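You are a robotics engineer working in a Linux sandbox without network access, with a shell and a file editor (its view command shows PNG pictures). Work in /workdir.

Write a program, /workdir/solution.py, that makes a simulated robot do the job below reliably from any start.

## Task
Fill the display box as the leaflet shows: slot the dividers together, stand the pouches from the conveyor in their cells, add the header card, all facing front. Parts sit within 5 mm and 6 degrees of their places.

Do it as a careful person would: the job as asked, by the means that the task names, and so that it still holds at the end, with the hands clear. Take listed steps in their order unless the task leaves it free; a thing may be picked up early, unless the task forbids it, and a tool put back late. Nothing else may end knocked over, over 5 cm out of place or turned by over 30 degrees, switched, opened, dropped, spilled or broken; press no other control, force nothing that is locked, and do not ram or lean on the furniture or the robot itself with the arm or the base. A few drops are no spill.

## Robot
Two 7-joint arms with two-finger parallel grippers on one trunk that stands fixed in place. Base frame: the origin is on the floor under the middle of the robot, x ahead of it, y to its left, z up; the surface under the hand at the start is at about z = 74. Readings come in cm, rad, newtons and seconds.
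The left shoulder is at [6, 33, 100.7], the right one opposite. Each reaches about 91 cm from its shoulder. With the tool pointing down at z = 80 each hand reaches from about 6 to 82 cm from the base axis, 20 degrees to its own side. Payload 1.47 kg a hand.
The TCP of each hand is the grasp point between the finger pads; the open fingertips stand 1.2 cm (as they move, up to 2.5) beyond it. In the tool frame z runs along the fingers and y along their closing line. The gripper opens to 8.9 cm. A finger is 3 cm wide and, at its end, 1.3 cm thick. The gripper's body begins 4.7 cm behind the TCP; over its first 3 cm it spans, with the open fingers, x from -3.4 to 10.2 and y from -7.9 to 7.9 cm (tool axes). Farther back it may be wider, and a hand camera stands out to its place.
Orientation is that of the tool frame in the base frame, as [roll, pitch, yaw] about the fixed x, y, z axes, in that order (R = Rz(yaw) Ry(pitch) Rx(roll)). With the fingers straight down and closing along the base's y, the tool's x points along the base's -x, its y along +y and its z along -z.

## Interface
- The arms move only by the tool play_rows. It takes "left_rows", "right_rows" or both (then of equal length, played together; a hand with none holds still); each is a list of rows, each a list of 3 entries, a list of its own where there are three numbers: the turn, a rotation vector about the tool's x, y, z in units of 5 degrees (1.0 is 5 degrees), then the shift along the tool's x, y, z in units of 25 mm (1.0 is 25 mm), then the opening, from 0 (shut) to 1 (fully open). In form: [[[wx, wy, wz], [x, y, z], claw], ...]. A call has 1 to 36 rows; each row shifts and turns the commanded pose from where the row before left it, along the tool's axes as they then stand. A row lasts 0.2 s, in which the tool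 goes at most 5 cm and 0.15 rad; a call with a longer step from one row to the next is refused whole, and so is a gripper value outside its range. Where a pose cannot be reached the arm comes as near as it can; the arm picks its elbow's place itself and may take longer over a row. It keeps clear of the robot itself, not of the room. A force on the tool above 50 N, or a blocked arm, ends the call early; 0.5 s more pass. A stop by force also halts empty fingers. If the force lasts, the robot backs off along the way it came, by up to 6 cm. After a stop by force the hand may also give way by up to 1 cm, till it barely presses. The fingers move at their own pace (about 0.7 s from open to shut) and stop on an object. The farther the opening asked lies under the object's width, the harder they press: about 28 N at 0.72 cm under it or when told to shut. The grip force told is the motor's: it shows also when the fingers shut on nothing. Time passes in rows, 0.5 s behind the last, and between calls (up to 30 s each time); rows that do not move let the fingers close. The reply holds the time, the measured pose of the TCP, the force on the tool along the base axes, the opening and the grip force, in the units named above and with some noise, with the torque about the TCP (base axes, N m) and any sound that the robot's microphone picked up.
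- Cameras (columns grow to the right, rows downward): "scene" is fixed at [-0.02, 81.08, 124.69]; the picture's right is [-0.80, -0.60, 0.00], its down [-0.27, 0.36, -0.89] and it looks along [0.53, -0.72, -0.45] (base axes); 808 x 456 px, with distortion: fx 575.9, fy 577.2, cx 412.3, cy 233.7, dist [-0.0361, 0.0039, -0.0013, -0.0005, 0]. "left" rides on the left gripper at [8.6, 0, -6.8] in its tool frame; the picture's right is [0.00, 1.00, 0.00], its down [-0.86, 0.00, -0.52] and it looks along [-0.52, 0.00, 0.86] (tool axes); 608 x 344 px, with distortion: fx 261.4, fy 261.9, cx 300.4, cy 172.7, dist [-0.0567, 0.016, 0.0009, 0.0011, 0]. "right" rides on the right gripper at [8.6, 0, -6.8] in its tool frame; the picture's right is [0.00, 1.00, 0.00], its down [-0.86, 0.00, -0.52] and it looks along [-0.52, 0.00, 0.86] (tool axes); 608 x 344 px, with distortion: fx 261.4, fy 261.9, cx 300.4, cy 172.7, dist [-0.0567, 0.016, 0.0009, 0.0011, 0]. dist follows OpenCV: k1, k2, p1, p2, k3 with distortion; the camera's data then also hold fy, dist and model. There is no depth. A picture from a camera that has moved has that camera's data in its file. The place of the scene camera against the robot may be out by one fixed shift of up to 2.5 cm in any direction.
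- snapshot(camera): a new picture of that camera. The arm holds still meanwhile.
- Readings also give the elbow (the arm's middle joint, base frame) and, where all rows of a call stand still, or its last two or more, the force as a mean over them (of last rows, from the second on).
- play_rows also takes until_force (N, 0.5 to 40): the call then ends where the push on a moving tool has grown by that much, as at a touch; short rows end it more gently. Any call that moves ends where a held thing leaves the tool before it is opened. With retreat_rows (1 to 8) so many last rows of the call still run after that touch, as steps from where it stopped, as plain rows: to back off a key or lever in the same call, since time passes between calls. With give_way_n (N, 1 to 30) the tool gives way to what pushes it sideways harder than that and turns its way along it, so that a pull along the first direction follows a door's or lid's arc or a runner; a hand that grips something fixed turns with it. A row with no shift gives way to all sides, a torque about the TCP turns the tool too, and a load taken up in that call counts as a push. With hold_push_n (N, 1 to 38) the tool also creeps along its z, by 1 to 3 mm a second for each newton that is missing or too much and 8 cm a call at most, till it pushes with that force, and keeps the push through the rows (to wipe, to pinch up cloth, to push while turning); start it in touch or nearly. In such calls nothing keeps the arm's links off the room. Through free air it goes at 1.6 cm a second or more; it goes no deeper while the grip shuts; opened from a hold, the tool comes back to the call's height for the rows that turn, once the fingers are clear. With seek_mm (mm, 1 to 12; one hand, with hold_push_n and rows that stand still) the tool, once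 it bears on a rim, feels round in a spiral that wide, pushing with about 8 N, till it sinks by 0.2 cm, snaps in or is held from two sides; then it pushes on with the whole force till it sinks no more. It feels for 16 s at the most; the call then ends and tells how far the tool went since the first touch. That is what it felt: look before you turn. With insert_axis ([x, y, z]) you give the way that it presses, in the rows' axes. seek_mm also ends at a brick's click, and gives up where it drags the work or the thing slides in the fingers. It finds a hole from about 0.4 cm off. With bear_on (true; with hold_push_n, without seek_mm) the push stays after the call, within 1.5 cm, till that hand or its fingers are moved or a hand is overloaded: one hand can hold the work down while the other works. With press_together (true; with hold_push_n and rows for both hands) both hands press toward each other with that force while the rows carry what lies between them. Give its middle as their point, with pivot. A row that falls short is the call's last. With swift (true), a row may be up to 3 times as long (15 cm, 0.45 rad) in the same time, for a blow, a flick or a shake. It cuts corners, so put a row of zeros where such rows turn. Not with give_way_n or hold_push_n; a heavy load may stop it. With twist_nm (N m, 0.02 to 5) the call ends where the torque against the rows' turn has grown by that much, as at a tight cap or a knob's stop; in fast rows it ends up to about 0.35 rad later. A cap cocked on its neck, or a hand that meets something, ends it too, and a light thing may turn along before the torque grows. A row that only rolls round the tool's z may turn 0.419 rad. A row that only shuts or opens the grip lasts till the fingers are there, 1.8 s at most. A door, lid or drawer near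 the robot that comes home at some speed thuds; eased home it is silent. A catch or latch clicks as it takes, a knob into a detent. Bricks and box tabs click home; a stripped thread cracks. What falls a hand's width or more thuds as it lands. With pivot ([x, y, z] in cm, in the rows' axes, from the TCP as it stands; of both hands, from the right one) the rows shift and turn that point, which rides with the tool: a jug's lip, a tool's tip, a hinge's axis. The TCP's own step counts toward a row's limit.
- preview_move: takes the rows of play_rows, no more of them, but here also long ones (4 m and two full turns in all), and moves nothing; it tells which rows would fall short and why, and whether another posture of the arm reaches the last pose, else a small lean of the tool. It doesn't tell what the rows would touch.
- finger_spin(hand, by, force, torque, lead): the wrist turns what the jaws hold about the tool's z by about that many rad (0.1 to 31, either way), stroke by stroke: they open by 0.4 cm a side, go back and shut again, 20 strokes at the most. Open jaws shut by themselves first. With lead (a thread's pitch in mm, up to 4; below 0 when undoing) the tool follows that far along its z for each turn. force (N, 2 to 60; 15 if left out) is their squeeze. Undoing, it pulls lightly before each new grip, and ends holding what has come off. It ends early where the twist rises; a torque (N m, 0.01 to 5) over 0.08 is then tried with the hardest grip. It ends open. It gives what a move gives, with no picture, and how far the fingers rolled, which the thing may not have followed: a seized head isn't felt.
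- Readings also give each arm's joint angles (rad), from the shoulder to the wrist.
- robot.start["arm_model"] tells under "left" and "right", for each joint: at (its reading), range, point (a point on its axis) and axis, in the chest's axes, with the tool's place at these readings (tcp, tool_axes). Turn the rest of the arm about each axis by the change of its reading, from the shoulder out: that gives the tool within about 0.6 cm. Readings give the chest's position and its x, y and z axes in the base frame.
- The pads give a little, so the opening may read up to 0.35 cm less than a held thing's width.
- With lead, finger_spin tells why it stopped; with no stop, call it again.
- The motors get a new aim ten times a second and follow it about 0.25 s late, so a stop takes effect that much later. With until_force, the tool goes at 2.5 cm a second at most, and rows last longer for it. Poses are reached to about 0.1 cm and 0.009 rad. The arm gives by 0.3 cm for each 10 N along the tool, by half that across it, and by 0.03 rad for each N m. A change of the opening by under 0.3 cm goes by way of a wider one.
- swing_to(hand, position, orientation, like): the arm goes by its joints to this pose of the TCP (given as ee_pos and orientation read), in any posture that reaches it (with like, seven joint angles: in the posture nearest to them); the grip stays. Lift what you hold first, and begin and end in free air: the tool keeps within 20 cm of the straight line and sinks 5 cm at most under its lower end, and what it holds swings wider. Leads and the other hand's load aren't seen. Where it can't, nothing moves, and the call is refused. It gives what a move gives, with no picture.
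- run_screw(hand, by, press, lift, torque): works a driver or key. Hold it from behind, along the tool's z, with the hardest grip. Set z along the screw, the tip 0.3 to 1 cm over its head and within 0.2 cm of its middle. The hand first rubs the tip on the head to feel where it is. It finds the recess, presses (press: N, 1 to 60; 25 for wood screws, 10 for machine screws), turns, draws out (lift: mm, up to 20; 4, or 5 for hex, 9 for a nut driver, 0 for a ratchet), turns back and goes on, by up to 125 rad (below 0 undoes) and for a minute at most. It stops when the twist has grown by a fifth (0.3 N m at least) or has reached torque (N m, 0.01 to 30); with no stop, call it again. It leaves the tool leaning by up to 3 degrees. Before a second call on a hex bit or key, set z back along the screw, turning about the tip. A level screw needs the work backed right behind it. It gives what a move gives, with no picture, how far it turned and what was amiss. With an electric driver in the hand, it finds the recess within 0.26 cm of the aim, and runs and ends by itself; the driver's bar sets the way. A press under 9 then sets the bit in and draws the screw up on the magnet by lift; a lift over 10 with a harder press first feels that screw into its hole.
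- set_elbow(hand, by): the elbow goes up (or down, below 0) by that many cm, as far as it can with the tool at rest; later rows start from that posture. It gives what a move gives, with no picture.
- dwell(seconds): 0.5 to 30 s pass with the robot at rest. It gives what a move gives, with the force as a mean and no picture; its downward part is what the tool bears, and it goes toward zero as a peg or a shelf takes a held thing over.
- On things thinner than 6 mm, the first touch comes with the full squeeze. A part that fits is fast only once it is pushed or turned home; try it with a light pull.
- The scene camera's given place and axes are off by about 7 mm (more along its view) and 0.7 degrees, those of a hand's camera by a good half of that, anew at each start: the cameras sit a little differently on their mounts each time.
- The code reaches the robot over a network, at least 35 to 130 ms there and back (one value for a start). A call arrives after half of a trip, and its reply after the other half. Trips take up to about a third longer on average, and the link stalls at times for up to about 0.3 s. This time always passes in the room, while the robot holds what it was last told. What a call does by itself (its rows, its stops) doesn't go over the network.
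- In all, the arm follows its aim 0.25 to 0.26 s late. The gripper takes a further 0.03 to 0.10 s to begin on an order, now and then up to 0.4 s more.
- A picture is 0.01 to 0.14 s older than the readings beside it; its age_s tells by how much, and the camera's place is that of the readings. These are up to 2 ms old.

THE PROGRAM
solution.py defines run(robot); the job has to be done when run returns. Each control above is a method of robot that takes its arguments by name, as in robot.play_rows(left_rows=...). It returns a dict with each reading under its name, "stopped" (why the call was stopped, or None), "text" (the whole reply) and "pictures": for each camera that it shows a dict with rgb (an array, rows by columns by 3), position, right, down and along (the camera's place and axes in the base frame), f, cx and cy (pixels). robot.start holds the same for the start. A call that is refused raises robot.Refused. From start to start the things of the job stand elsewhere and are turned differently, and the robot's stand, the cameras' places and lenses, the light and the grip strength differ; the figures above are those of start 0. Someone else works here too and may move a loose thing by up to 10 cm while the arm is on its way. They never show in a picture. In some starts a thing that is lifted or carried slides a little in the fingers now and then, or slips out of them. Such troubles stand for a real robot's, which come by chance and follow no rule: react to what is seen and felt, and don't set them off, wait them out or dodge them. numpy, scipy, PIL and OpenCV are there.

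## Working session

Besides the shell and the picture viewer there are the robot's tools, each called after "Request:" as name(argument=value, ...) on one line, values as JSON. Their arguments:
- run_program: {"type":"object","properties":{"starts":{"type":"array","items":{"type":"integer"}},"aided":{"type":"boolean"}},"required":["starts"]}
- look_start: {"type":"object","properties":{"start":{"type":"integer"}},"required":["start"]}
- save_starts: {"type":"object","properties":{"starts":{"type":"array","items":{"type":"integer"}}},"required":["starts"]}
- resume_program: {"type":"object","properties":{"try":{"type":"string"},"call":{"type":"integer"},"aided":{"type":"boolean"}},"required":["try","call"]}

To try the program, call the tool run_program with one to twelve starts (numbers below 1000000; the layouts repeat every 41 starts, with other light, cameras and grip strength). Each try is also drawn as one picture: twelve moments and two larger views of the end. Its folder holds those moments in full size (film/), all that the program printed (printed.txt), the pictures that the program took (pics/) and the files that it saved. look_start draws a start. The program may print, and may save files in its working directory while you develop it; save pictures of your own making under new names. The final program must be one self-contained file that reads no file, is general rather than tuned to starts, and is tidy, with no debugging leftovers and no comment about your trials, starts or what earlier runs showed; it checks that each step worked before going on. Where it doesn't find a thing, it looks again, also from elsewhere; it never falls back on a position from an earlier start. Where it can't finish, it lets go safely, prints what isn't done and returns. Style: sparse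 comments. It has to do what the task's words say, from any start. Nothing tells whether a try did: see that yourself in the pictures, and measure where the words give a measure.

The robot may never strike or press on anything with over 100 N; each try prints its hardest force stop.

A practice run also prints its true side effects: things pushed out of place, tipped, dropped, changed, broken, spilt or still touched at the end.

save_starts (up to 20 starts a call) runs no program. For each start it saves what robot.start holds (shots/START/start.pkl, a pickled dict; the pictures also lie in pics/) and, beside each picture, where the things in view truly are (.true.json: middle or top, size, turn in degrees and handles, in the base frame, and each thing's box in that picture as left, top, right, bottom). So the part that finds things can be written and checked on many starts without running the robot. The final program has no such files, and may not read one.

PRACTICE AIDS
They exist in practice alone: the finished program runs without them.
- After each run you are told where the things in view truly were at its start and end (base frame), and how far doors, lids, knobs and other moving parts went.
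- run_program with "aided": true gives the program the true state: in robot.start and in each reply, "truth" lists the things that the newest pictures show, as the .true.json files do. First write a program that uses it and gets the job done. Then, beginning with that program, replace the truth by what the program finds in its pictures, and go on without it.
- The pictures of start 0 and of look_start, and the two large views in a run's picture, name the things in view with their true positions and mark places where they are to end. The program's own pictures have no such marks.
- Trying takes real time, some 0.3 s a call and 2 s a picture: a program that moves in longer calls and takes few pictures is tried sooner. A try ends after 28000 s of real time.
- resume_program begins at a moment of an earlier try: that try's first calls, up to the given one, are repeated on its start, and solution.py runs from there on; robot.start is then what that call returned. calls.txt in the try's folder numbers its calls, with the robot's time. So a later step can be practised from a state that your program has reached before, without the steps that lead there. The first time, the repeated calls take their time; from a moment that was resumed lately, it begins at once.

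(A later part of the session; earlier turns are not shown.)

View /workdir/dev/v.png

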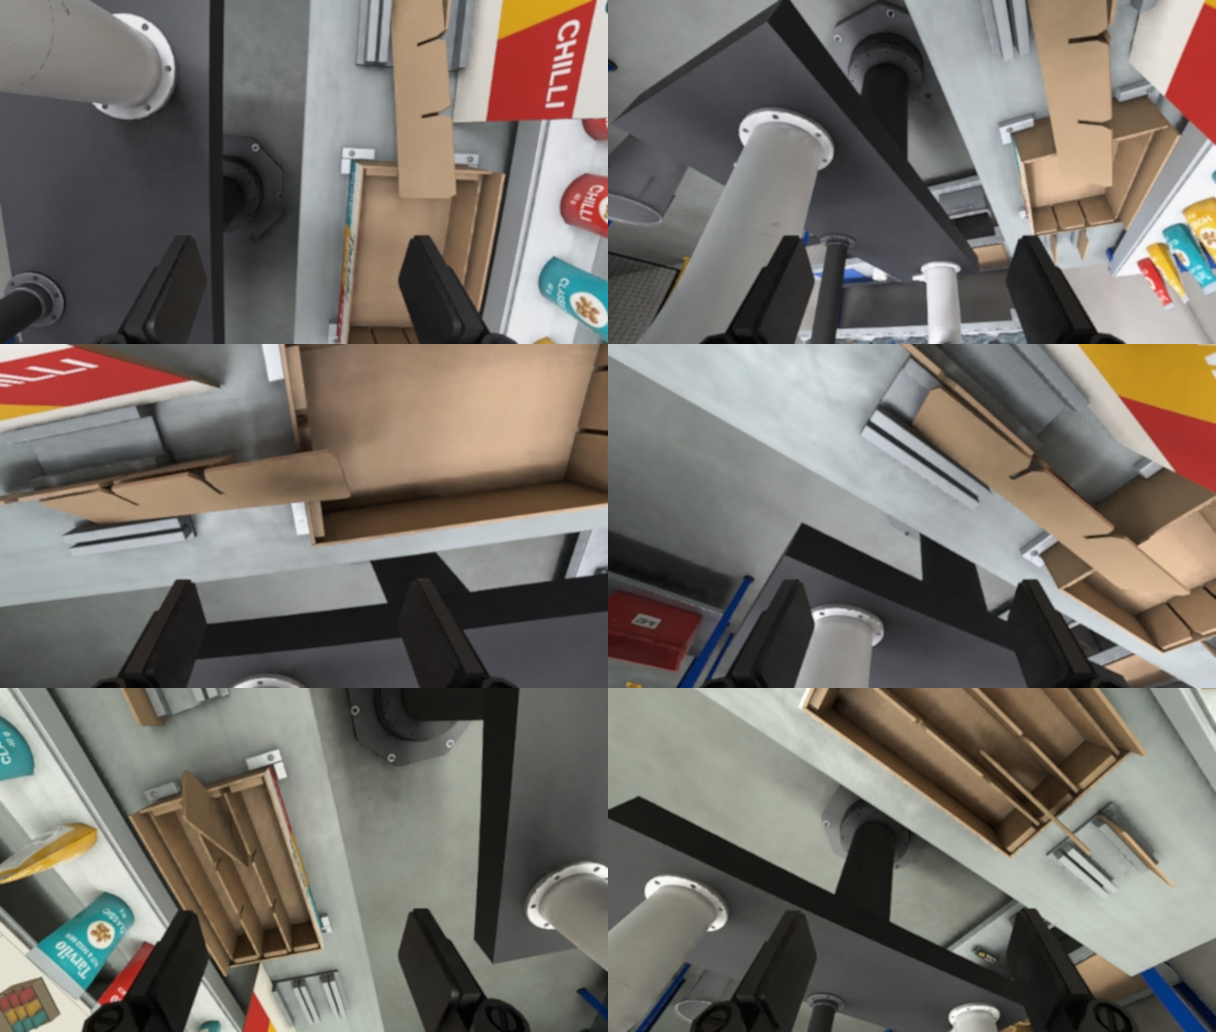

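```bash
cd /workdir; ls; wc -l src/* dev/*; cat build.sh; cat src/a_shape.py
```

```text
build.sh
dev
old
pics
runs
shots
solution.py
src
start0
summ.py
    135 src/a_shape.py
    163 src/b_things.py
    367 src/c_see.py
    155 src/d_arm.py
    210 src/e_plan.py
    326 src/f_job.py
    458 src/g_job.py
    118 dev/aided.py
    125 dev/aided2.py
     28 dev/ba0.py
     37 dev/base.py
     10 dev/boxdrift.py
      3 dev/brief.sh
     30 dev/cam.py
      1 dev/cfg.py
     20 dev/colhist.py
     35 dev/colstat.py
     20 dev/data.py
      9 dev/dbg.py
      3 dev/drops.sh
     27 dev/est.py
     28 dev/fitdims.py
     49 dev/fitpouch.py
     26 dev/fitpouch2.py
    112 dev/hook.py
     32 dev/inject.py
     58 dev/joint.py
     36 dev/lib.py
      3 dev/log.sh
     88 dev/m_motion.py
      2 dev/mk.sh
    112 dev/mock.py
     14 dev/mont.py
     10 dev/moved.py
     15 dev/o1.py
     12 dev/ortho.py
     13 dev/replan.py
     12 dev/show.py
     11 dev/slides.py
     39 dev/stage.py
      7 dev/sub.py
     12 dev/t1.py
     17 dev/t10.py
     19 dev/t11.py
      5 dev/t12.py
     16 dev/t13.py
     13 dev/t14.py
     20 dev/t15.py
     21 dev/t16.py
      8 dev/t17.py
      7 dev/t2.py
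     15 dev/t3.py
     15 dev/t4.py
     16 dev/t5.py
     24 dev/t6.py
     11 dev/t7.py
     18 dev/t8.py
     16 dev/t9.py
   7279 dev/v.png
  10491 total
#!/bin/bash
# build.sh [extra files]: joins the sources into solution.py
cd /workdir; python3 - "$@" <<'P'
import glob,sys
s='\n\n'.join(open(f).read() for f in sorted(glob.glob('src/[a-z]_*.py')))
for f in sys.argv[1:]: s+=open(f).read()
open('solution.py','w').write(s); compile(s,'solution.py','exec')
P
"""Fills the display box: dividers, nine pouches, header card. Lengths in cm, angles in degrees."""
import collections
import contextlib
import copy
import functools
import itertools

import cv2
import numpy as np
from scipy.sparse import coo_matrix
from scipy.sparse.csgraph import dijkstra
from scipy.spatial.transform import Rotation as Rot

EYE3 = np.eye(3)
UP = EYE3[2]
DOWN = np.diag([-1.0, 1.0, -1.0])
SIGNS = np.array(list(itertools.product((-1.0, 1.0), repeat=3)))
FLAVOURS = ("teal", "yellow", "red")
TABLE = 74.0
FULL_OPEN = 8.9


def turn(axis, degrees):
    return Rot.from_euler(axis, degrees, degrees=True).as_matrix()


def spun(vector):
    return Rot.from_rotvec(vector, degrees=True).as_matrix()


def wrap(degrees):
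    return (degrees + 180.0) % 360.0 - 180.0


def unit(v):
    return v / np.linalg.norm(v, axis=-1, keepdims=True)


def angle_between(Ra, Rb):
    return float(np.degrees(Rot.from_matrix(Ra.T @ Rb).magnitude()))


def tipped(R, line):
    """The attitude nearest to R that has its x along this line."""
    return Rot.align_vectors([np.sign(R[:, 0] @ line) * line], [R[:, 0]])[0].as_matrix() @ R


def lattice(ticks):
    return np.stack(np.meshgrid(*ticks, indexing="ij"), -1)


class Blocks:
    """A set of oriented boxes."""

    def __init__(self, centre, half, axes):
        self.centre, self.half, self.axes = centre, half, axes

    @staticmethod
    def spanning(*spans):
        """From (x0, x1, y0, y1, z0, z1) tuples."""
        s = np.array(spans, float).reshape(-1, 3, 2)
        return Blocks(s.mean(2), np.abs(s[..., 1] - s[..., 0]) / 2, np.tile(EYE3, (len(s), 1, 1)))

    @staticmethod
    def joined(sets):
        sets = list(sets) + [Blocks.spanning()]
        return Blocks(*(np.concatenate([getattr(s, k) for s in sets]) for k in ("centre", "half", "axes")))

    def placed(self, p, R):
        """At one pose, or copied to each of a stack of poses."""
        p, R = np.reshape(p, (-1, 1, 3)), np.reshape(R, (-1, 1, 3, 3))
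        centre = p + (R @ self.centre[..., None])[..., 0]
        axes = np.broadcast_to(R @ self.axes, centre.shape + (3,))
        return Blocks(centre.reshape(-1, 3), np.tile(self.half, (len(centre), 1)), axes.reshape(-1, 3, 3))

    def swollen(self, by):
        return Blocks(self.centre, self.half + by, self.axes)

    def corners(self):
        return self.centre[:, None] + (SIGNS * self.half[:, None]) @ self.axes.transpose(0, 2, 1)

    def edges(self):
        """The ends of all edges."""
        pairs = [(a, a + b) for a in range(8) for b in (1, 2, 4) if not a & b]
        return self.corners()[:, pairs].reshape(-1, 2, 3)

    def reach(self):
        return (np.abs(self.axes) @ self.half[..., None])[..., 0]

    def separators(self, other, i, j):
        """For these pairs of boxes, the lines that may part them and their joint half length along each."""
        A, B = self.axes[i].transpose(0, 2, 1), other.axes[j].transpose(0, 2, 1)
        crossed = np.cross(A[:, :, None], B[:, None]).reshape(-1, 9, 3)
        lines = np.concatenate([A, B, crossed / (np.linalg.norm(crossed, axis=2, keepdims=True) + 1e-9)], 1)
        spans = np.abs(lines @ self.axes[i]) @ self.half[i][..., None] + np.abs(lines @ other.axes[j]) @ other.half[j][..., None]
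        return lines, np.where(np.abs(lines).sum(2) > 0.9, spans[..., 0], np.inf)

    def gaps(self, other, far=2.0):
        """For each box, a lower bound of its distance to the other set."""
        i, j = np.nonzero((np.abs(self.centre[:, None] - other.centre) - self.reach()[:, None] - other.reach()).max(2) < far)
        lines, spans = self.separators(other, i, j)
        gap = np.abs(lines @ (self.centre[i] - other.centre[j])[..., None])[..., 0] - spans
        out = np.full(len(self.centre), far)
        np.minimum.at(out, i, gap.max(1, initial=-np.inf))
        return out

    def room(self, p, R, other):
        """The least gap with this set at each of a stack of poses."""
        return self.placed(p, R).gaps(other).reshape(-1, len(self.centre)).min(1)

    def gap_field(self, other, ticks, far=2.0):
        """The least gap with this set shifted to each point of a grid."""
        i, j = np.indices((len(self.centre), len(other.centre))).reshape(2, -1)
        middles, reaches = other.centre[j] - self.centre[i], self.reach()[i] + other.reach()[j] + far
        bounds = np.array([np.searchsorted(ticks[k], [middles[:, k] - reaches[:, k], middles[:, k] + reaches[:, k]]) for k in range(3)])
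        near = (bounds[:, 0] < bounds[:, 1]).all(0)
        points = lattice(ticks)
        out = np.full(points.shape[:3], far)
        for lines, spans, middle, ends in zip(*self.separators(other, i[near], j[near]), middles[near], bounds.transpose(2, 0, 1)[near]):
            window = tuple(slice(*end) for end in ends)
            gap = (np.abs(lines @ (points[window] - middle).reshape(-1, 3).T) - spans[:, None]).max(0)
            out[window] = np.minimum(out[window], gap.reshape(out[window].shape))
        return out

    def hit(self, origin, rays, swell=0.15):
        """How far along each ray the first box begins; inf where all are missed."""
        o = np.einsum("...ki,kij->...kj", origin[..., None, :] - self.centre, self.axes)
        d = (rays @ np.hstack([*self.axes, np.zeros((3, 0))])).reshape(rays.shape[:-1] + self.half.shape) + 1e-9
        middle, depth = -o / d, (self.half + swell) / np.abs(d)
        near, far = (middle - depth).max(-1), (middle + depth).min(-1)
        return np.where((near <= far) & (far > 0), np.maximum(near, 0), np.inf).min(-1, initial=np.inf)


def cuboid(*span):
    return Blocks.spanning(span).corners()[0]
```

```bash
cd /workdir; cat src/b_things.py; cat src/c_see.py
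```

```text
# Parts have their thickness along x (the front looks along -x), their width along y and their top along z.
# The box's frame stands on the table under the middle of its cells.
COLOURS = ("card",) + FLAVOURS
FLOOR, RIM, BACK_TOP, BACK_FACE = 0.35, 5.95, 7.3, 7.7
BELT_TOP, BELT_MIDDLE, RACK_FLOOR, RACK_TOP, TABLE_EDGE = 6.0, 18.0, 0.8, 2.7, -13.2
ROW_PITCH, COLUMN_PITCH = 4.7, 7.9
# How far a pose may be off along and about a thing's own axes.
STANDING = np.array([1.0, 1.0, 0.004, 0.02, 0.02, 12.0])
RACKED = np.array([0.6, 0.6, 0.004, 0.02, 0.6, 2.0])
LEANING = np.array([0.6, 0.6, 0.004, 0.02, 3.0, 2.0])
ANYHOW = np.array([0.6, 0.6, 0.6, 6.0, 6.0, 6.0])


class Thing:
    """A rigid thing: blocks bound it, patches are convex areas of one colour, marks sample its skin, rim a card's edges."""

    def __init__(self, kind, blocks, colours=(), patches=(), marks=None, hull=None, rim=None):
        self.kind, self.blocks, self.colours, self.patches, self.rim = kind, blocks, colours, patches, rim
        self.name = kind if kind != "pouch" else colours[0] + " pouch"
        self.hull = blocks.corners().reshape(-1, 3) if hull is None else hull
        self.half = np.abs(self.hull).max(0)
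        self.radius = np.linalg.norm(self.half) + 0.5
        if marks is not None:
            self.point, self.normal, self.area = marks[:, :3], marks[:, 3:6], marks[:, 6]
            self.colour, self.chance = marks[:, 7].astype(int), marks[:, 8]
        self.p, self.R = None, EYE3
        self.play = {"pouch": STANDING, "header card": LEANING}.get(kind, RACKED)
        self.home, self.place, self.doubt = None, None, None
        self.done = self.fallen = self.caught = False

    def world(self, points):
        return points @ self.R.T + self.p

    def local(self, points):
        return (points - self.p) @ self.R

    def solid(self):
        return self.blocks.placed(self.p, self.R)

    def foot(self):
        """The height of the lowest point over the table."""
        return self.world(self.hull)[:, 2].min() - TABLE


def flat_marks(span, normal, colour, step, chance=0.95):
    ends = np.reshape(span, (3, 2)).astype(float)
    size = ends[:, 1] - ends[:, 0]
    counts = np.maximum(np.round(size / step), 1).astype(int)
    points = ends[:, 0] + (np.array(list(np.ndindex(*counts))) + 0.5) / counts * size
    area = np.prod(size[size > 0]) / len(points)
    return np.array([[*p, *normal, area, COLOURS.index(colour), chance] for p in points])


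def rim_marks(*edges):
    """From (y0, z0, y1, z1) of edges that have the card on their left: rows of point, direction, outward normal, length."""
    rows = []
    for (y0, z0, y1, z1), x in itertools.product(edges, (-0.15, 0.15)):
        a, b = np.array([x, y0, z0]), np.array([x, y1, z1])
        length = np.linalg.norm(b - a)
        n, along = int(length ** 0.8) + 2, (b - a) / length
        rows += [[*(a + (b - a) * (k + 0.5) / n), *along, 0, along[2], -along[1], length / n] for k in range(n)]
    return np.array(rows)


def make_box():
    guides = [(x0, x1, 11.7 * s, 12.5 * s, FLOOR, 5.5) for x0, x1 in ((-6.9, -2.7), (-2, 2), (2.7, 6.9)) for s in (-1, 1)]
    blocks = Blocks.spanning(
        (-7.2, -6.9, -12.8, 12.8, 0, RIM), (BACK_FACE, 8, -12.8, 12.8, 0, BACK_TOP), (6.9, 7.2, -12.8, 12.8, 0, 5.2),
        (-7.2, 8, -12.8, -12.5, 0, RIM), (-7.2, 8, 12.5, 12.8, 0, RIM), (-6.9, 6.9, -11.7, 11.7, 0, FLOOR), *guides)
    patches = [("card", cuboid(-7.2, 8, -12.8, 12.8, 0, RIM), None),
               ("card", cuboid(BACK_FACE, 8, -12.8, 12.8, 0, BACK_TOP), None)]
    marks = [flat_marks((-7.2, 8, -12.8, 12.8, RIM, RIM), UP, "card", 2.2)]
    marks += [flat_marks((-7.2, 8, y, y, 0, RIM), (0, np.sign(y), 0), "card", 3) for y in (-12.8, 12.8)]
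    marks += [flat_marks((-7.2, -7.2, y - 4.2, y + 4.2, 0, RIM), (-1, 0, 0), c, 3, 0.4)
              for y, c in zip((8.5, 0, -8.5), FLAVOURS)]
    return Thing("box", blocks, ("card",), patches, np.vstack(marks))


def make_divider(kind):
    half, slot, side = (12.35, COLUMN_PITCH / 2, 1) if kind == "long divider" else (6.75, ROW_PITCH / 2, -1)
    span = (-0.15, 0.15, -half, half, -2.75, 2.75)
    marks = [flat_marks((x, x) + span[2:], (np.sign(x), 0, 0), "card", half / 9) for x in span[:2]]
    marks += [flat_marks(span[:4] + (z, z), (0, 0, np.sign(z)), "card", 2, 0.7) for z in span[4:]]
    end, edges = half - 0.55, [(slot - 0.75, 2.75, 0.75 - slot, 2.75)]
    edges += [(-end, -2.75, end, -2.75), (half, -2.2, half, 2.2), (-half, 2.2, -half, -2.2)]
    edges += [(end, 2.75, slot + 0.75, 2.75), (-slot - 0.75, 2.75, -end, 2.75)]
    edges += [edge for y in (-slot, slot) for edge in ((y + 0.25, 2.2, y + 0.25, 0), (y - 0.25, 0, y - 0.25, 2.2))]
    return Thing(kind, Blocks.spanning(span), ("card",), [("card", cuboid(*span), None)], np.vstack(marks),
                 rim=rim_marks(*side * np.array(edges)))


def make_header():
    span, front = (-0.15, 0.15, -12.3, 12.3, -9, 9), np.array([-1.0, 0, 0])
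    bands = [(c, (-0.15, -0.15, y - 4.1, y + 4.1, -3.4, 5.28)) for y, c in zip((8.2, 0, -8.2), FLAVOURS)]
    patches = [(c, cuboid(*s), front) for c, s in bands] + [("card", cuboid(*span), -front)]
    marks = [flat_marks(s, front, c, 1.6, 0.9) for c, s in bands]
    marks.append(flat_marks((0.15, 0.15) + span[2:], -front, "card", 2.5))
    rim = rim_marks((-12, -9, 12, -9), (12.3, -8.5, 12.3, 8.5), (12, 9, -12, 9), (-12.3, 8.5, -12.3, -8.5))
    return Thing("header card", Blocks.spanning(span), COLOURS, patches, np.vstack(marks), rim=rim)


def pouch_skin(side, across, z):
    """A point of the front (side -1) or back (1); across runs from -1 to 1."""
    bulge = np.interp(z, [-5.5, -3.5, -1.5, 0.5, 2.5, 4.25], [1.73, 1.65, 1.5, 1.12, 0.45, 0.03])
    return np.array([side * bulge * (1 - across ** 2) ** 0.72, across * min(3.28 + 0.054 * z, 3.5), z])


def make_pouch(flavour):
    body = np.array([pouch_skin(s, a, z) for s in (-1, 1) for a in np.sin(np.linspace(-1, 1, 13) * np.pi / 2)
                     for z in (-5.5, -3.5, -1.5, 0.5, 2.5, 4.25)])
    marks = []
    for side, a, z in itertools.product((-1, 1), np.linspace(-6 / 7, 6 / 7, 7), np.linspace(-4.95, 4.95, 10)):
        p = pouch_skin(side, a, z)
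        n = side * np.cross(pouch_skin(side, a + 0.14, z) - pouch_skin(side, a - 0.14, z),
                            pouch_skin(side, a, z + 0.55) - pouch_skin(side, a, z - 0.55))
        if side < 0:
            blank = np.hypot(p[1] / 1.7, (z + 0.5) / 1.45) < 1
            chance = 0.65 if abs(p[1]) < 2.3 and (1.2 < z < 3.6 or -4.2 < z < -2.2) else 0.92
        else:
            blank, chance = abs(p[1]) < 2.45 and -4 < z < 3.4, 0.92
        marks.append([*p, *unit(n), np.linalg.norm(n), COLOURS.index(flavour), 0.04 if blank or z > 4.25 else chance])
    marks += [[*pouch_skin(s, a, -5.5) * [0.5, 1, 1], 0, 0, -1, 2.3, COLOURS.index(flavour), 0.6]
              for s in (-1, 1) for a in (-0.55, 0, 0.55)]
    blocks = Blocks.spanning((-1.7, 1.7, -2, 2, -5.5, 0), (-1.1, 1.1, -3.3, 3.3, -5.5, 2.5), (-0.45, 0.45, -3.5, 3.5, 2.5, 5.5))
    hull = np.vstack([body, cuboid(0, 0, -3.5, 3.5, 5.5, 5.5)])
    return Thing("pouch", blocks, (flavour,), [(flavour, body, None)], np.array(marks), hull)


def make_part(kind, flavour=FLAVOURS[0]):
    return make_pouch(flavour) if kind == "pouch" else make_header() if kind == "header card" else make_divider(kind)


def make_fixtures():
    """The bench, the leaflet on its stand and the box's printed front, in the frame of the box between its stops."""
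    stops = [(x - 2.15, x + 2.15, y - 2.2, y + 2.2, 0, 1.2) for x in (-6.35, 7.2) for y in (-12.15, 12.15)]
    racks = [(-7.3, 7.3, 24, 37, 0, RACK_FLOOR), (-5, 5, -33, -21, 0, RACK_FLOOR)]
    racks += [(x + 0.25 * s, x + 1.25 * s, y - 6.1, y + 6.1, 0, RACK_TOP)
              for x, y in ((-5.5, 30.5), (0, 30.5), (5.5, 30.5), (-3, -27), (3, -27)) for s in (-1, 1)]
    bench = Blocks.spanning((TABLE_EDGE, 90, -150, 150, -8, 0), (12.3, 23.7, -66, 51, 0, BELT_TOP), *racks, *stops)
    sheet = Blocks.spanning((-1.5, 3, -23, 23, -17, 17)).placed([40.4, -5, 22.3], turn("y", 35))
    stand = Blocks.spanning((28.5, 50, -28, 18, 0, 10))
    panel = Blocks.spanning((-7.2, -7.1, -12.8, 12.8, 0, RIM - 0.3))
    return [Thing("bench", bench), Thing("leaflet", Blocks.joined([sheet, stand]), COLOURS), Thing("front panel", panel, FLAVOURS)]


def finger_tip(opening):
    """How far the fingertips stand beyond the TCP."""
    return 2.5 - 1.3 * (opening / FULL_OPEN) ** 2.5


def finger_blocks(opening):
    y, tip = opening / 2, finger_tip(opening)
    return Blocks.spanning(*[span for s in (-1, 1) for span in ((-1.5, 1.5, s * y, s * (y + 1.3), tip - 4.2, tip),
                                                                (-1.9, 1.9, s * y, s * (y + 2.8), -4.7, tip - 3.8))])


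def wrist_blocks(opening):
    wide = max(5.1, opening / 2 + 3.45)
    return Blocks.spanning((-3.4, 3.4, -wide, wide, -8, -4.7), (-5.6, 5.6, -5.1, 5.1, -30, -8), (3.4, 10.6, -2.6, 2.6, -11, -4.9))


def hand_blocks(opening):
    return Blocks.joined([finger_blocks(opening), wrist_blocks(opening)])
HUES = {"card": (18, 31.5, 0.2, 0.7), "yellow": (31.5, 62, 0.36, 1.0),
        "red": (-16, 11, 0.3, 1.0), "teal": (165, 203, 0.25, 1.0)}
OPPONENT = {"card": (1, 0, -1), "yellow": (0.5, 0.5, -1), "red": (1, -1, 0), "teal": (-1, 0.5, 0.5)}
SLANTS = 12


def mask_index(colour, cosine):
    return colour + len(COLOURS) * ((cosine < 0.42) & (colour > 0))


def white_balanced(rgb):
    image = rgb.astype(np.float32)
    pixels = image[::3, ::3].reshape(-1, 3)
    pixels = pixels[(pixels.min(1) > 40) & (pixels.max(1) < 245)]
    tints, cast = np.log(pixels[:, [0, 2]] / pixels[:, 1:2]), np.zeros(2)
    for radius in (0.3, 0.15, 0.08):
        grey = tints[np.linalg.norm(tints - cast, axis=1) < radius]
        if len(grey) > 200:
            cast = np.median(grey, axis=0)
    return image / np.exp([cast[0], 0, cast[1]]).astype(np.float32)


def sample(image, uv):
    flat = np.reshape(uv, (-1, 2)).astype(np.float32)
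    grid = np.resize(flat, (len(flat) // 1000 + 1, 1000, 2))
    values = cv2.remap(image, grid, None, cv2.INTER_LINEAR, borderMode=cv2.BORDER_REPLICATE)
    return values.ravel()[:len(flat)].reshape(np.shape(uv)[:-1])


class Picture:
    """A hand camera's picture. mount is that camera's shared correction (shift, turn); hands are blocks in view."""

    def __init__(self, shot, mount, hands):
        u, _, vt = np.linalg.svd(np.array([shot["right"], shot["down"], shot["along"]]).T)
        self.given = np.array(shot["position"], float), u @ vt
        self.mount, self.hands = mount, hands
        self.focal = np.array([shot["f"], shot.get("fy", shot["f"])])
        self.centre = np.array([shot["cx"], shot["cy"]])
        self.dist = np.array(shot.get("dist", np.zeros(5)), float)
        image = white_balanced(shot["rgb"])
        self.size = np.array(image.shape[1::-1])
        hue, saturation, value = cv2.split(cv2.cvtColor(cv2.GaussianBlur(image, (0, 0), 0.7) / 255, cv2.COLOR_RGB2HSV))
        hue = (hue + 60) % 360 - 60
        hue[(np.abs(hue - 34) < 4) & (saturation < 0.5) & (value < 0.55)] = 30  # card in the shade
        masks = [(hue > h0 - wider) & (hue <= h1 + wider) & (saturation > s0 * paler) & (saturation <= s1) & (value > 0.13)
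                 for wider, paler in ((0, 1), (3, 0.45)) for h0, h1, s0, s1 in map(HUES.get, COLOURS)]
        # The second half of the masks is for faces seen so obliquely that their sheen pales them.
        self.mask = np.array([cv2.GaussianBlur(m.astype(np.float32), (0, 0), 0.8) for m in masks])
        self.image = image

    def frame(self):
        p, R = self.given
        return p + R @ self.mount[:3], R @ spun(self.mount[3:])

    def project(self, points):
        p, R = self.frame()
        q = (points - p) @ R
        z = np.maximum(q[..., 2], 0.5)
        x, y = q[..., 0] / z, q[..., 1] / z
        k1, k2, p1, p2, k3 = self.dist
        r = np.minimum(x * x + y * y, 2.5)
        g = 1 + r * (k1 + r * (k2 + r * k3))
        uv = np.stack([x * g + 2 * p1 * x * y + p2 * (r + 2 * x * x), y * g + p1 * (r + 2 * y * y) + 2 * p2 * x * y], -1)
        return uv * self.focal + self.centre

    def rays(self, uv):
        K = np.array([[self.focal[0], 0, self.centre[0]], [0, self.focal[1], self.centre[1]], [0, 0, 1]])
        flat = cv2.undistortPoints(np.reshape(uv, (-1, 1, 2)).astype(float), K, self.dist).reshape(-1, 2)
        return unit(np.c_[flat, np.ones(len(flat))] @ self.frame()[1].T).reshape(np.shape(uv)[:-1] + (3,))

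    def holds(self, uv, margin):
        u, v = uv[..., 0], uv[..., 1]
        return (u > margin) & (v > margin) & (u < self.size[0] - 1 - margin) & (v < self.size[1] - 1 - margin)

    def edge_offsets(self, colour, uv, normal, reach):
        """Along each outward normal, where the colour ends (px), and whether it clearly does."""
        s = np.arange(-reach - 3, reach + 3.01, 0.5)
        lines = uv[:, None] + s[:, None] * normal[:, None]
        side = normal[:, None, ::-1] * [1, -1]
        tint = self.image @ np.array(OPPONENT[colour], np.float32)
        tint = sum(sample(tint, lines + k * side) for k in (-1, 0, 1)) / 3
        mask = sample(self.mask[COLOURS.index(colour)], lines)
        fall = tint[:, 4:-8] - tint[:, 8:-4]
        bounded = (np.maximum(mask[:, 3:-9], mask[:, 1:-11]) > 0.5) & (mask[:, 12:] < 0.35)
        s = s[6:-6]
        k = np.argmax(fall * bounded * np.exp(-(s / reach) ** 2), 1)
        rows = np.arange(len(uv))
        found = bounded[rows, k] & (fall[rows, k] > 6)
        weight = np.maximum(fall - 0.6 * fall[rows, k][:, None], 0) * (np.abs(s - s[k][:, None]) <= 2) + 1e-9
        return (weight * s).sum(1) / weight.sum(1), found


def outline(picture, points, spacing=4.0):
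    """Points along the silhouette of a convex body, with their outward normals in the picture."""
    p, R = picture.frame()
    q = (points - p) @ R
    flat = q[:, :2] / np.maximum(q[:, 2:], 0.5) * picture.focal
    ring = cv2.convexHull(flat.astype(np.float32), returnPoints=False)[:, 0]
    a, b = ring, np.roll(ring, -1)
    ends = np.cumsum(np.linalg.norm(flat[b] - flat[a], axis=1))
    at = np.arange(spacing / 2, ends[-1], max(spacing, ends[-1] / 400))
    k = np.searchsorted(ends, at)
    share = 1 - (ends[k] - at) / np.diff(ends, prepend=0)[k]
    za, zb = np.maximum(q[a[k], 2], 0.5), np.maximum(q[b[k], 2], 0.5)
    share = share * za / (share * za + (1 - share) * zb)
    edge = points[b[k]] - points[a[k]]
    on = points[a[k]] + share[:, None] * edge
    along = unit(picture.project(on + 0.01 * edge) - picture.project(on) + 1e-12)
    return on, along[:, ::-1] * [1, -1]


def edge_matches(thing, picture, others, reach):
    """The thing's outline points that should show, each with the edge found near it: points, normals, pixels, found."""
    eye = picture.frame()[0]
    screens = Blocks.joined([picture.hands] + [t.solid() for t in others])
    parts = [(np.zeros((0, 3)), np.zeros((0, 2)), np.zeros((0, 2)), np.zeros(0, bool))]
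< truncated lines 280-290 >
... normal, uv + 2 * normal]))) > distance - 0.9).all(0)
        if thing.kind == "box":
            local = thing.local(on)
            keep &= ~((local[:, 0] < -7) & (local[:, 2] < RIM - 0.3))
            keep &= np.isinf(thing.solid().hit(eye, picture.rays(uv + 3 * normal), 0))
        offset, found = picture.edge_offsets(colour, uv, normal, reach)
        alike = Blocks.joined(t.solid() for t in others if any(patch[0] == colour for patch in t.patches))
        keep &= found | np.isinf(alike.hit(eye, picture.rays(uv + 3 * normal)))
        parts.append((thing.local(on)[keep], normal[keep], (uv + offset[:, None] * normal)[keep], found[keep]))
    return [np.concatenate(column) for column in zip(*parts)]


def refine(thing, pictures, others, slack, mounts=(), reaches=(9, 5, 3, 2.5), pivot=None):
    """Fits the pose, and these camera mounts, to the edges in the pictures.

    slack: how far the pose may be off along and about the thing's own axes. Gives the share of edges that agree.
    """
    p0, R0 = thing.p.copy(), thing.R.copy()
    pivot = np.zeros(3) if pivot is None else pivot
    blur = 6 + 6 * len(mounts)
    sigma = np.concatenate([slack, *[[0.4, 0.4, 0.6, 0.5, 0.5, 0.5]] * len(mounts), [0.3] * len(pictures)])
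    x = np.concatenate([np.zeros(6), *mounts, np.zeros(len(pictures))])
    for reach in reaches:
        matches = [edge_matches(thing, picture, others, reach) for picture in pictures]
        for _ in range(3):
            H, g, agree = np.diag(sigma ** -2.0), x / sigma ** 2, []
            for n, (picture, (local, normal, target, found)) in enumerate(zip(pictures, matches)):
                points = thing.world(local)
                uv = picture.project(points)
                slope = ((picture.project(points[:, None] + 0.01 * EYE3) - uv[:, None]) * normal[:, None]).sum(2) / 0.01
                J = np.zeros((len(uv), len(x)))
                J[:, :3], J[:, blur + n] = slope @ R0, 1
                J[:, 3:6] = np.radians(np.cross(points - thing.world(pivot), slope) @ R0)
                eye, axes = picture.frame()
                for k, mount in enumerate(mounts):
                    if mount is picture.mount:
                        J[:, 6 + 6 * k:12 + 6 * k] = -np.c_[slope @ axes, np.radians(np.cross(points - eye, slope) @ axes)]
                miss = ((uv - target) * normal).sum(1) + x[blur + n]
                weight = found / (1 + (miss / (reach / 3.5)) ** 2) / (1 + found.sum() / 60)
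                H, g = H + J.T @ (weight[:, None] * J), g + J.T @ (weight * miss)
                agree += list(found & (np.abs(miss) < 1.5))
            x = x - np.linalg.solve(H, g)
            thing.R = R0 @ spun(x[3:6])
            thing.p = p0 + R0 @ (x[:3] + pivot) - thing.R @ pivot
            for k, mount in enumerate(mounts):
                mount[:] = x[6 + 6 * k:12 + 6 * k]
    thing.doubt = np.sqrt(np.diag(np.linalg.inv(H))[:6])
    return np.sum(agree) / max(len(agree), 30)


def sightings(thing, pictures, others):
    """For each of the thing's marks, on how many pixels it should show and on how many its colour does."""
    points, normals = thing.world(thing.point), thing.normal @ thing.R.T
    screens = Blocks.joined(t.solid() for t in others)
    due, coloured = np.zeros((2, len(points)))
    for picture in pictures:
        eye, uv = picture.frame()[0], picture.project(points)
        distance, rays = np.linalg.norm(points - eye, axis=1), unit(points - eye)
        shown = picture.holds(uv, 2) & (np.minimum(screens.hit(eye, rays), picture.hands.hit(eye, rays)) > distance - 0.6)
        cosine = -(rays * normals).sum(1)
        pixels = shown * (cosine > 0.12) * cosine * thing.area * picture.focal.prod() / distance ** 2
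        u, v = np.clip(uv + 0.5, 0, picture.size - 1).astype(int).T
        due, coloured = due + pixels, coloured + pixels * picture.mask[mask_index(thing.colour, cosine), v, u]
    return due, coloured


def agreement(thing, pictures, others):
    """How many coloured pixels the thing should show at its pose, and the share of them that is there."""
    due, coloured = (pixels[thing.chance > 0.8].sum() for pixels in sightings(thing, pictures, others))
    return due, coloured / (due + 1e-9)


def likelihood(thing, pictures, others):
    """How well the thing's print matches the pictures."""
    due, coloured = sightings(thing, pictures, others)
    return coloured @ np.log(thing.chance) + (due - coloured) @ np.log(1 - thing.chance)


def slots_shown(divider, pictures):
    """Above 0 as far as the slots show at the edge that should have them, below 0 as far as they show at the other."""
    pitch, side = (COLUMN_PITCH, 1) if divider.kind == "long divider" else (ROW_PITCH, -1)
    heights = side * np.array([-2.2, -1.6, -1.0, 1.0, 1.6, 2.2])
    spots = lattice([[0], [-pitch / 2, pitch / 2], heights])[0, :, :, None] + np.linspace(-0.9, 0.9, 13)[:, None] * EYE3[1]
    total = 0.0
    for picture in pictures:
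        uv = picture.project(divider.world(spots))
        colours = np.log(10 + np.stack([sample(np.ascontiguousarray(plane), uv) for plane in cv2.split(picture.image)], -1))
        contrast = np.linalg.norm(colours[:, :, 3:-3, None] - colours[:, :, None, ::12], axis=-1).min(3).max(2)
        flanked = (sample(picture.mask[0], uv)[..., ::12].min(2) > 0.7) & picture.holds(uv, 2).all(2)
        total += (flanked * np.clip(contrast - 0.1, 0, 0.4)).sum(0) @ np.sign(side * heights)
    return total


def slant_bin(direction):
    return np.round(np.arctan2(direction[..., 1], direction[..., 0]) / np.pi * SLANTS).astype(int) % SLANTS


def creases(picture, depth, region, others):
    """Where card lies before card, only shading parts them. For each slant and pixel, the weight of an edge there.

    Edges of the other things count for nothing. Also gives the pixels on fresh edges, and these edges' directions.
    """
    shade = cv2.GaussianBlur(np.log(picture.image.sum(2) + 30), (0, 0), 0.8)
    gx, gy = (cv2.Sobel(shade, -1, *order, scale=1 / 8) for order in ((1, 0), (0, 1)))
    soft = np.hypot(*(cv2.GaussianBlur(g, (0, 0), 2.2) for g in (gx, gy)))
    sharp = np.maximum(np.hypot(gx, gy) - soft - 0.002, 0)
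    sharp, slant = sharp / (cv2.dilate(sharp, np.ones((5, 5))) + 0.008), np.arctan2(gx, -gy)
    a, b = Blocks.joined(t.solid() for t in others if "card" in t.colours).edges().transpose(1, 0, 2)
    points = a + np.linspace(0, 1, 200)[:, None, None] * (b - a)
    uv = picture.project(points)
    u, v = np.clip(uv + 0.5, 0, picture.size - 1).astype(int).transpose(2, 0, 1)
    farthest = cv2.dilate(depth.astype(np.float32), np.ones((3, 3)))[v // Evidence.STEP, u // Evidence.STEP]
    shown = picture.holds(uv, 0) & (np.linalg.norm(points - picture.frame()[0], axis=2) < farthest + 1)
    known = np.zeros((SLANTS,) + shade.shape, np.uint8)
    for k in (-1, 0, 1):
        known[(slant_bin(np.gradient(uv, axis=0))[shown] + k) % SLANTS, v[shown], u[shown]] = 1
    weights = np.zeros(known.shape, np.float16)
    for k in range(SLANTS):
        edge = sharp * np.clip(1.4 - 3 * np.abs(np.sin(slant - k * np.pi / SLANTS)), 0, 1)
        edge = np.where(cv2.dilate(known[k], np.ones((5, 5))), np.minimum(edge, 0.25), edge)
        weights[k] = region * (2.2 * edge + 1.8 * cv2.GaussianBlur(cv2.dilate(edge, np.ones((3, 3))), (0, 0), 2.5) - 0.9)
    fresh = weights.max(0) > 1
    xx, xy = (cv2.GaussianBlur(g, (0, 0), 2)[fresh] for g in (gy * gy - gx * gx, -2 * gx * gy))
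    angle = np.arctan2(xy, xx) / 2
    return weights, np.argwhere(fresh)[:, ::-1], np.c_[np.cos(angle), np.sin(angle)]


class Evidence:
    """Pictures with what is already accounted for in them, to weigh guesses at one thing's pose."""

    STEP, STRAY = 4, 0.06

    def __init__(self, thing, pictures, others, prior=None):
        self.thing, self.views, self.creased = thing, [], []
        self.prior = prior or (lambda p: np.zeros(len(p)))
        for picture in pictures:
            eye = picture.frame()[0]
            grid = np.mgrid[:picture.size[0]:self.STEP, :picture.size[1]:self.STEP].T + (self.STEP - 1) / 2
            rays = picture.rays(grid)
            depth = picture.hands.hit(eye, rays)
            covered = np.zeros((len(COLOURS) + 1,) + depth.shape, bool)
            for other in others:
                near = rays @ unit(other.p - eye) > 1 - other.radius ** 2 / np.sum((other.p - eye) ** 2)
                near |= np.linalg.norm(other.p - eye) < other.radius
                begins = np.full(depth.shape, np.inf)
                begins[near] = other.solid().hit(eye, rays[near], 0.25)
                depth = np.minimum(depth, begins)
                covered[[COLOURS.index(c) for c in other.colours] + [-1] * (other.colours == ("card",))] |= np.isfinite(begins)
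            covered = covered.repeat(self.STEP, 1).repeat(self.STEP, 2)[:, :picture.size[1], :picture.size[0]]
            self.views.append((picture, depth, picture.mask * np.tile(~covered[:-1], (2, 1, 1))))
            if thing.rim is not None and covered[-1].any():
                self.creased.append((picture, depth, *creases(picture, depth, covered[-1], others)))

    def glimpse(self, picture, depth, points):
        """For each point, the way to the camera, its pixel, and whether nothing hides it."""
        away = picture.frame()[0] - points
        distance, uv = np.sqrt(np.einsum("ijk,ijk->ij", away, away)), picture.project(points)
        u, v = np.clip(uv + 0.5, 0, picture.size - 1).astype(int).transpose(2, 0, 1)
        return away / distance[..., None], u, v, picture.holds(uv, 1) & (distance < depth[v // self.STEP, u // self.STEP] + 0.9)

    def score(self, p, R):
        """How much better each guess explains the pictures than the thing's not being there."""
        t, total = self.thing, self.prior(p)
        gain, loss = np.log(t.chance / self.STRAY), np.log((1 - t.chance) / (1 - self.STRAY))
        for k in np.array_split(np.arange(len(p)), len(p) // 200 + 1):
            points, normals = p[k, None] + t.point @ R[k].transpose(0, 2, 1), t.normal @ R[k].transpose(0, 2, 1)
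            for picture, depth, fresh in self.views:
                away, u, v, shown = self.glimpse(picture, depth, points)
                cosine = np.maximum(np.einsum("ijk,ijk->ij", away, normals), 0)
                at = mask_index(t.colour, cosine), v, u
                total[k] += (shown * t.area * cosine * (fresh[at] * gain + (1 - picture.mask[at]) * loss)).sum(1)
            for picture, depth, weights, _, _ in self.creased:
                points, along = p[k, None] + t.rim[:, :3] @ R[k].transpose(0, 2, 1), t.rim[:, 3:6] @ R[k].transpose(0, 2, 1)
                away, u, v, shown = self.glimpse(picture, depth, points)
                away = away @ R[k]
                facing = np.where(away[..., 0] * t.rim[:, 0] > 0, 1, np.clip((away * t.rim[:, 6:9]).sum(2), 0, 0.6))
                length = t.rim[:, 9] * np.sqrt(1.001 - (away * t.rim[:, 3:6]).sum(2) ** 2)
                slant = slant_bin(picture.project(points + 0.1 * along) - picture.project(points))
                total[k] += (shown * facing * length * weights[slant, v, u]).sum(1)
        return total

    def crease_guesses(self, rng, n=12000):
        """Poses that put one of the card's long edges on a fresh edge in a picture."""
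        t, out = self.thing, []
        views = [view for view in self.creased if len(view[3]) > 40]
        for picture, _, _, pixels, directions in views:
            k = rng.integers(len(pixels), size=n // len(views))
            eye, ray, next_ray = picture.frame()[0], picture.rays(pixels[k]), picture.rays(pixels[k] + directions[k])
            height, rise, roll = np.where(rng.random((3, len(k))) < 0.45, [[RIM], [0], [0]], [
                rng.uniform(0, RIM + 2 * t.half[2], len(k)), rng.normal(0, 0.3, len(k)), rng.uniform(0, 90, len(k))])
            plane = unit(np.cross(ray, next_ray))
            along = unit(np.cross(plane, UP))
            along = unit(along + rise[:, None] * np.cross(plane, along))
            side = unit(np.cross(along, UP))
            R = np.stack([side, along, np.cross(side, along)], 2) @ turn("y", roll + 90 * rng.integers(4, size=len(k)))
            anchor = np.c_[0 * k, rng.uniform(-1, 1, len(k)), rng.choice([-1, 1], len(k))] * t.half
            p = eye + ray * ((TABLE + height - eye[2]) / np.minimum(ray[:, 2], -0.01))[:, None] - (R @ anchor[..., None])[..., 0]
            above = p[:, 2] + (R[:, 2] @ t.hull.T).min(1) > TABLE - 0.5
            out.append((p[above], R[above]))
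        return out

    def guesses(self, R, levels, rng):
        """For each attitude, a position that rests on its level and puts a mark on an unexplained pixel."""
        t, out = self.thing, self.crease_guesses(rng)
        spots = [(view[0], c, np.argwhere(view[2][c] > 0.9)[:, ::-1]) for view in self.views for c in np.unique(t.colour)]
        spots = [s for s in spots if len(s[2]) > 20]
        for i, (picture, c, pixels) in enumerate(spots):
            k = np.arange(i, len(R), len(spots))
            mark = t.point[rng.choice(np.flatnonzero((t.colour == c) & (t.chance > 0.3)), len(k))]
            arm = (R[k] @ mark[..., None])[..., 0]
            height = levels[k] - (R[k, 2] @ t.hull.T).min(1) + arm[:, 2]
            eye, rays = picture.frame()[0], picture.rays(pixels[rng.integers(len(pixels), size=len(k))])
            out.append((eye + rays * ((height - eye[2]) / np.minimum(rays[:, 2], -0.01))[:, None] - arm, R[k]))
        return [np.concatenate(column) for column in zip((np.zeros((0, 3)), R[:0]), *out)]

    def climb(self, p, R, freedom, rng, rounds=14, tries=30):
        """Improves each guess by random steps that shrink. freedom scales the steps along and about the base axes."""
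        rows = np.arange(len(p))
        for size in np.geomspace(1, 0.1, rounds):
            steps = rng.normal(size=(len(p), tries, 6)) * freedom * size * rng.uniform(0.2, 1, (len(p), tries, 1))
            steps[:, 0] = 0
            ps, Rs = p[:, None] + steps[..., :3], spun(steps[..., 3:].reshape(-1, 3)).reshape(-1, tries, 3, 3) @ R[:, None]
            scores = self.score(ps.reshape(-1, 3), Rs.reshape(-1, 3, 3)).reshape(-1, tries)
            best = scores.argmax(1)
            p, R = ps[rows, best], Rs[rows, best]
        return p, R, scores[rows, best]

    def search(self, R, levels, within, freedom, rng, keep=8):
        """The best few poses as (score, p, R), best first."""
        p, R = self.guesses(R, levels, rng)
        inside = within(p)
        p, R = p[inside], R[inside]
        scores, picks = self.score(p, R), []
        while len(picks) < keep and scores.max(initial=-np.inf) > -np.inf:
            k = scores.argmax()
            picks.append(k)
            scores[(np.linalg.norm(p - p[k], axis=1) < 2.5) & ((R * R[k]).sum((1, 2)) > 2.5)] = -np.inf
        if not picks:
            return []
        p, R, scores = self.climb(p[picks], R[picks], freedom, rng)
        return [(scores[k], p[k], R[k]) for k in np.argsort(-scores) if within(p[k:k + 1])[0]]
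```

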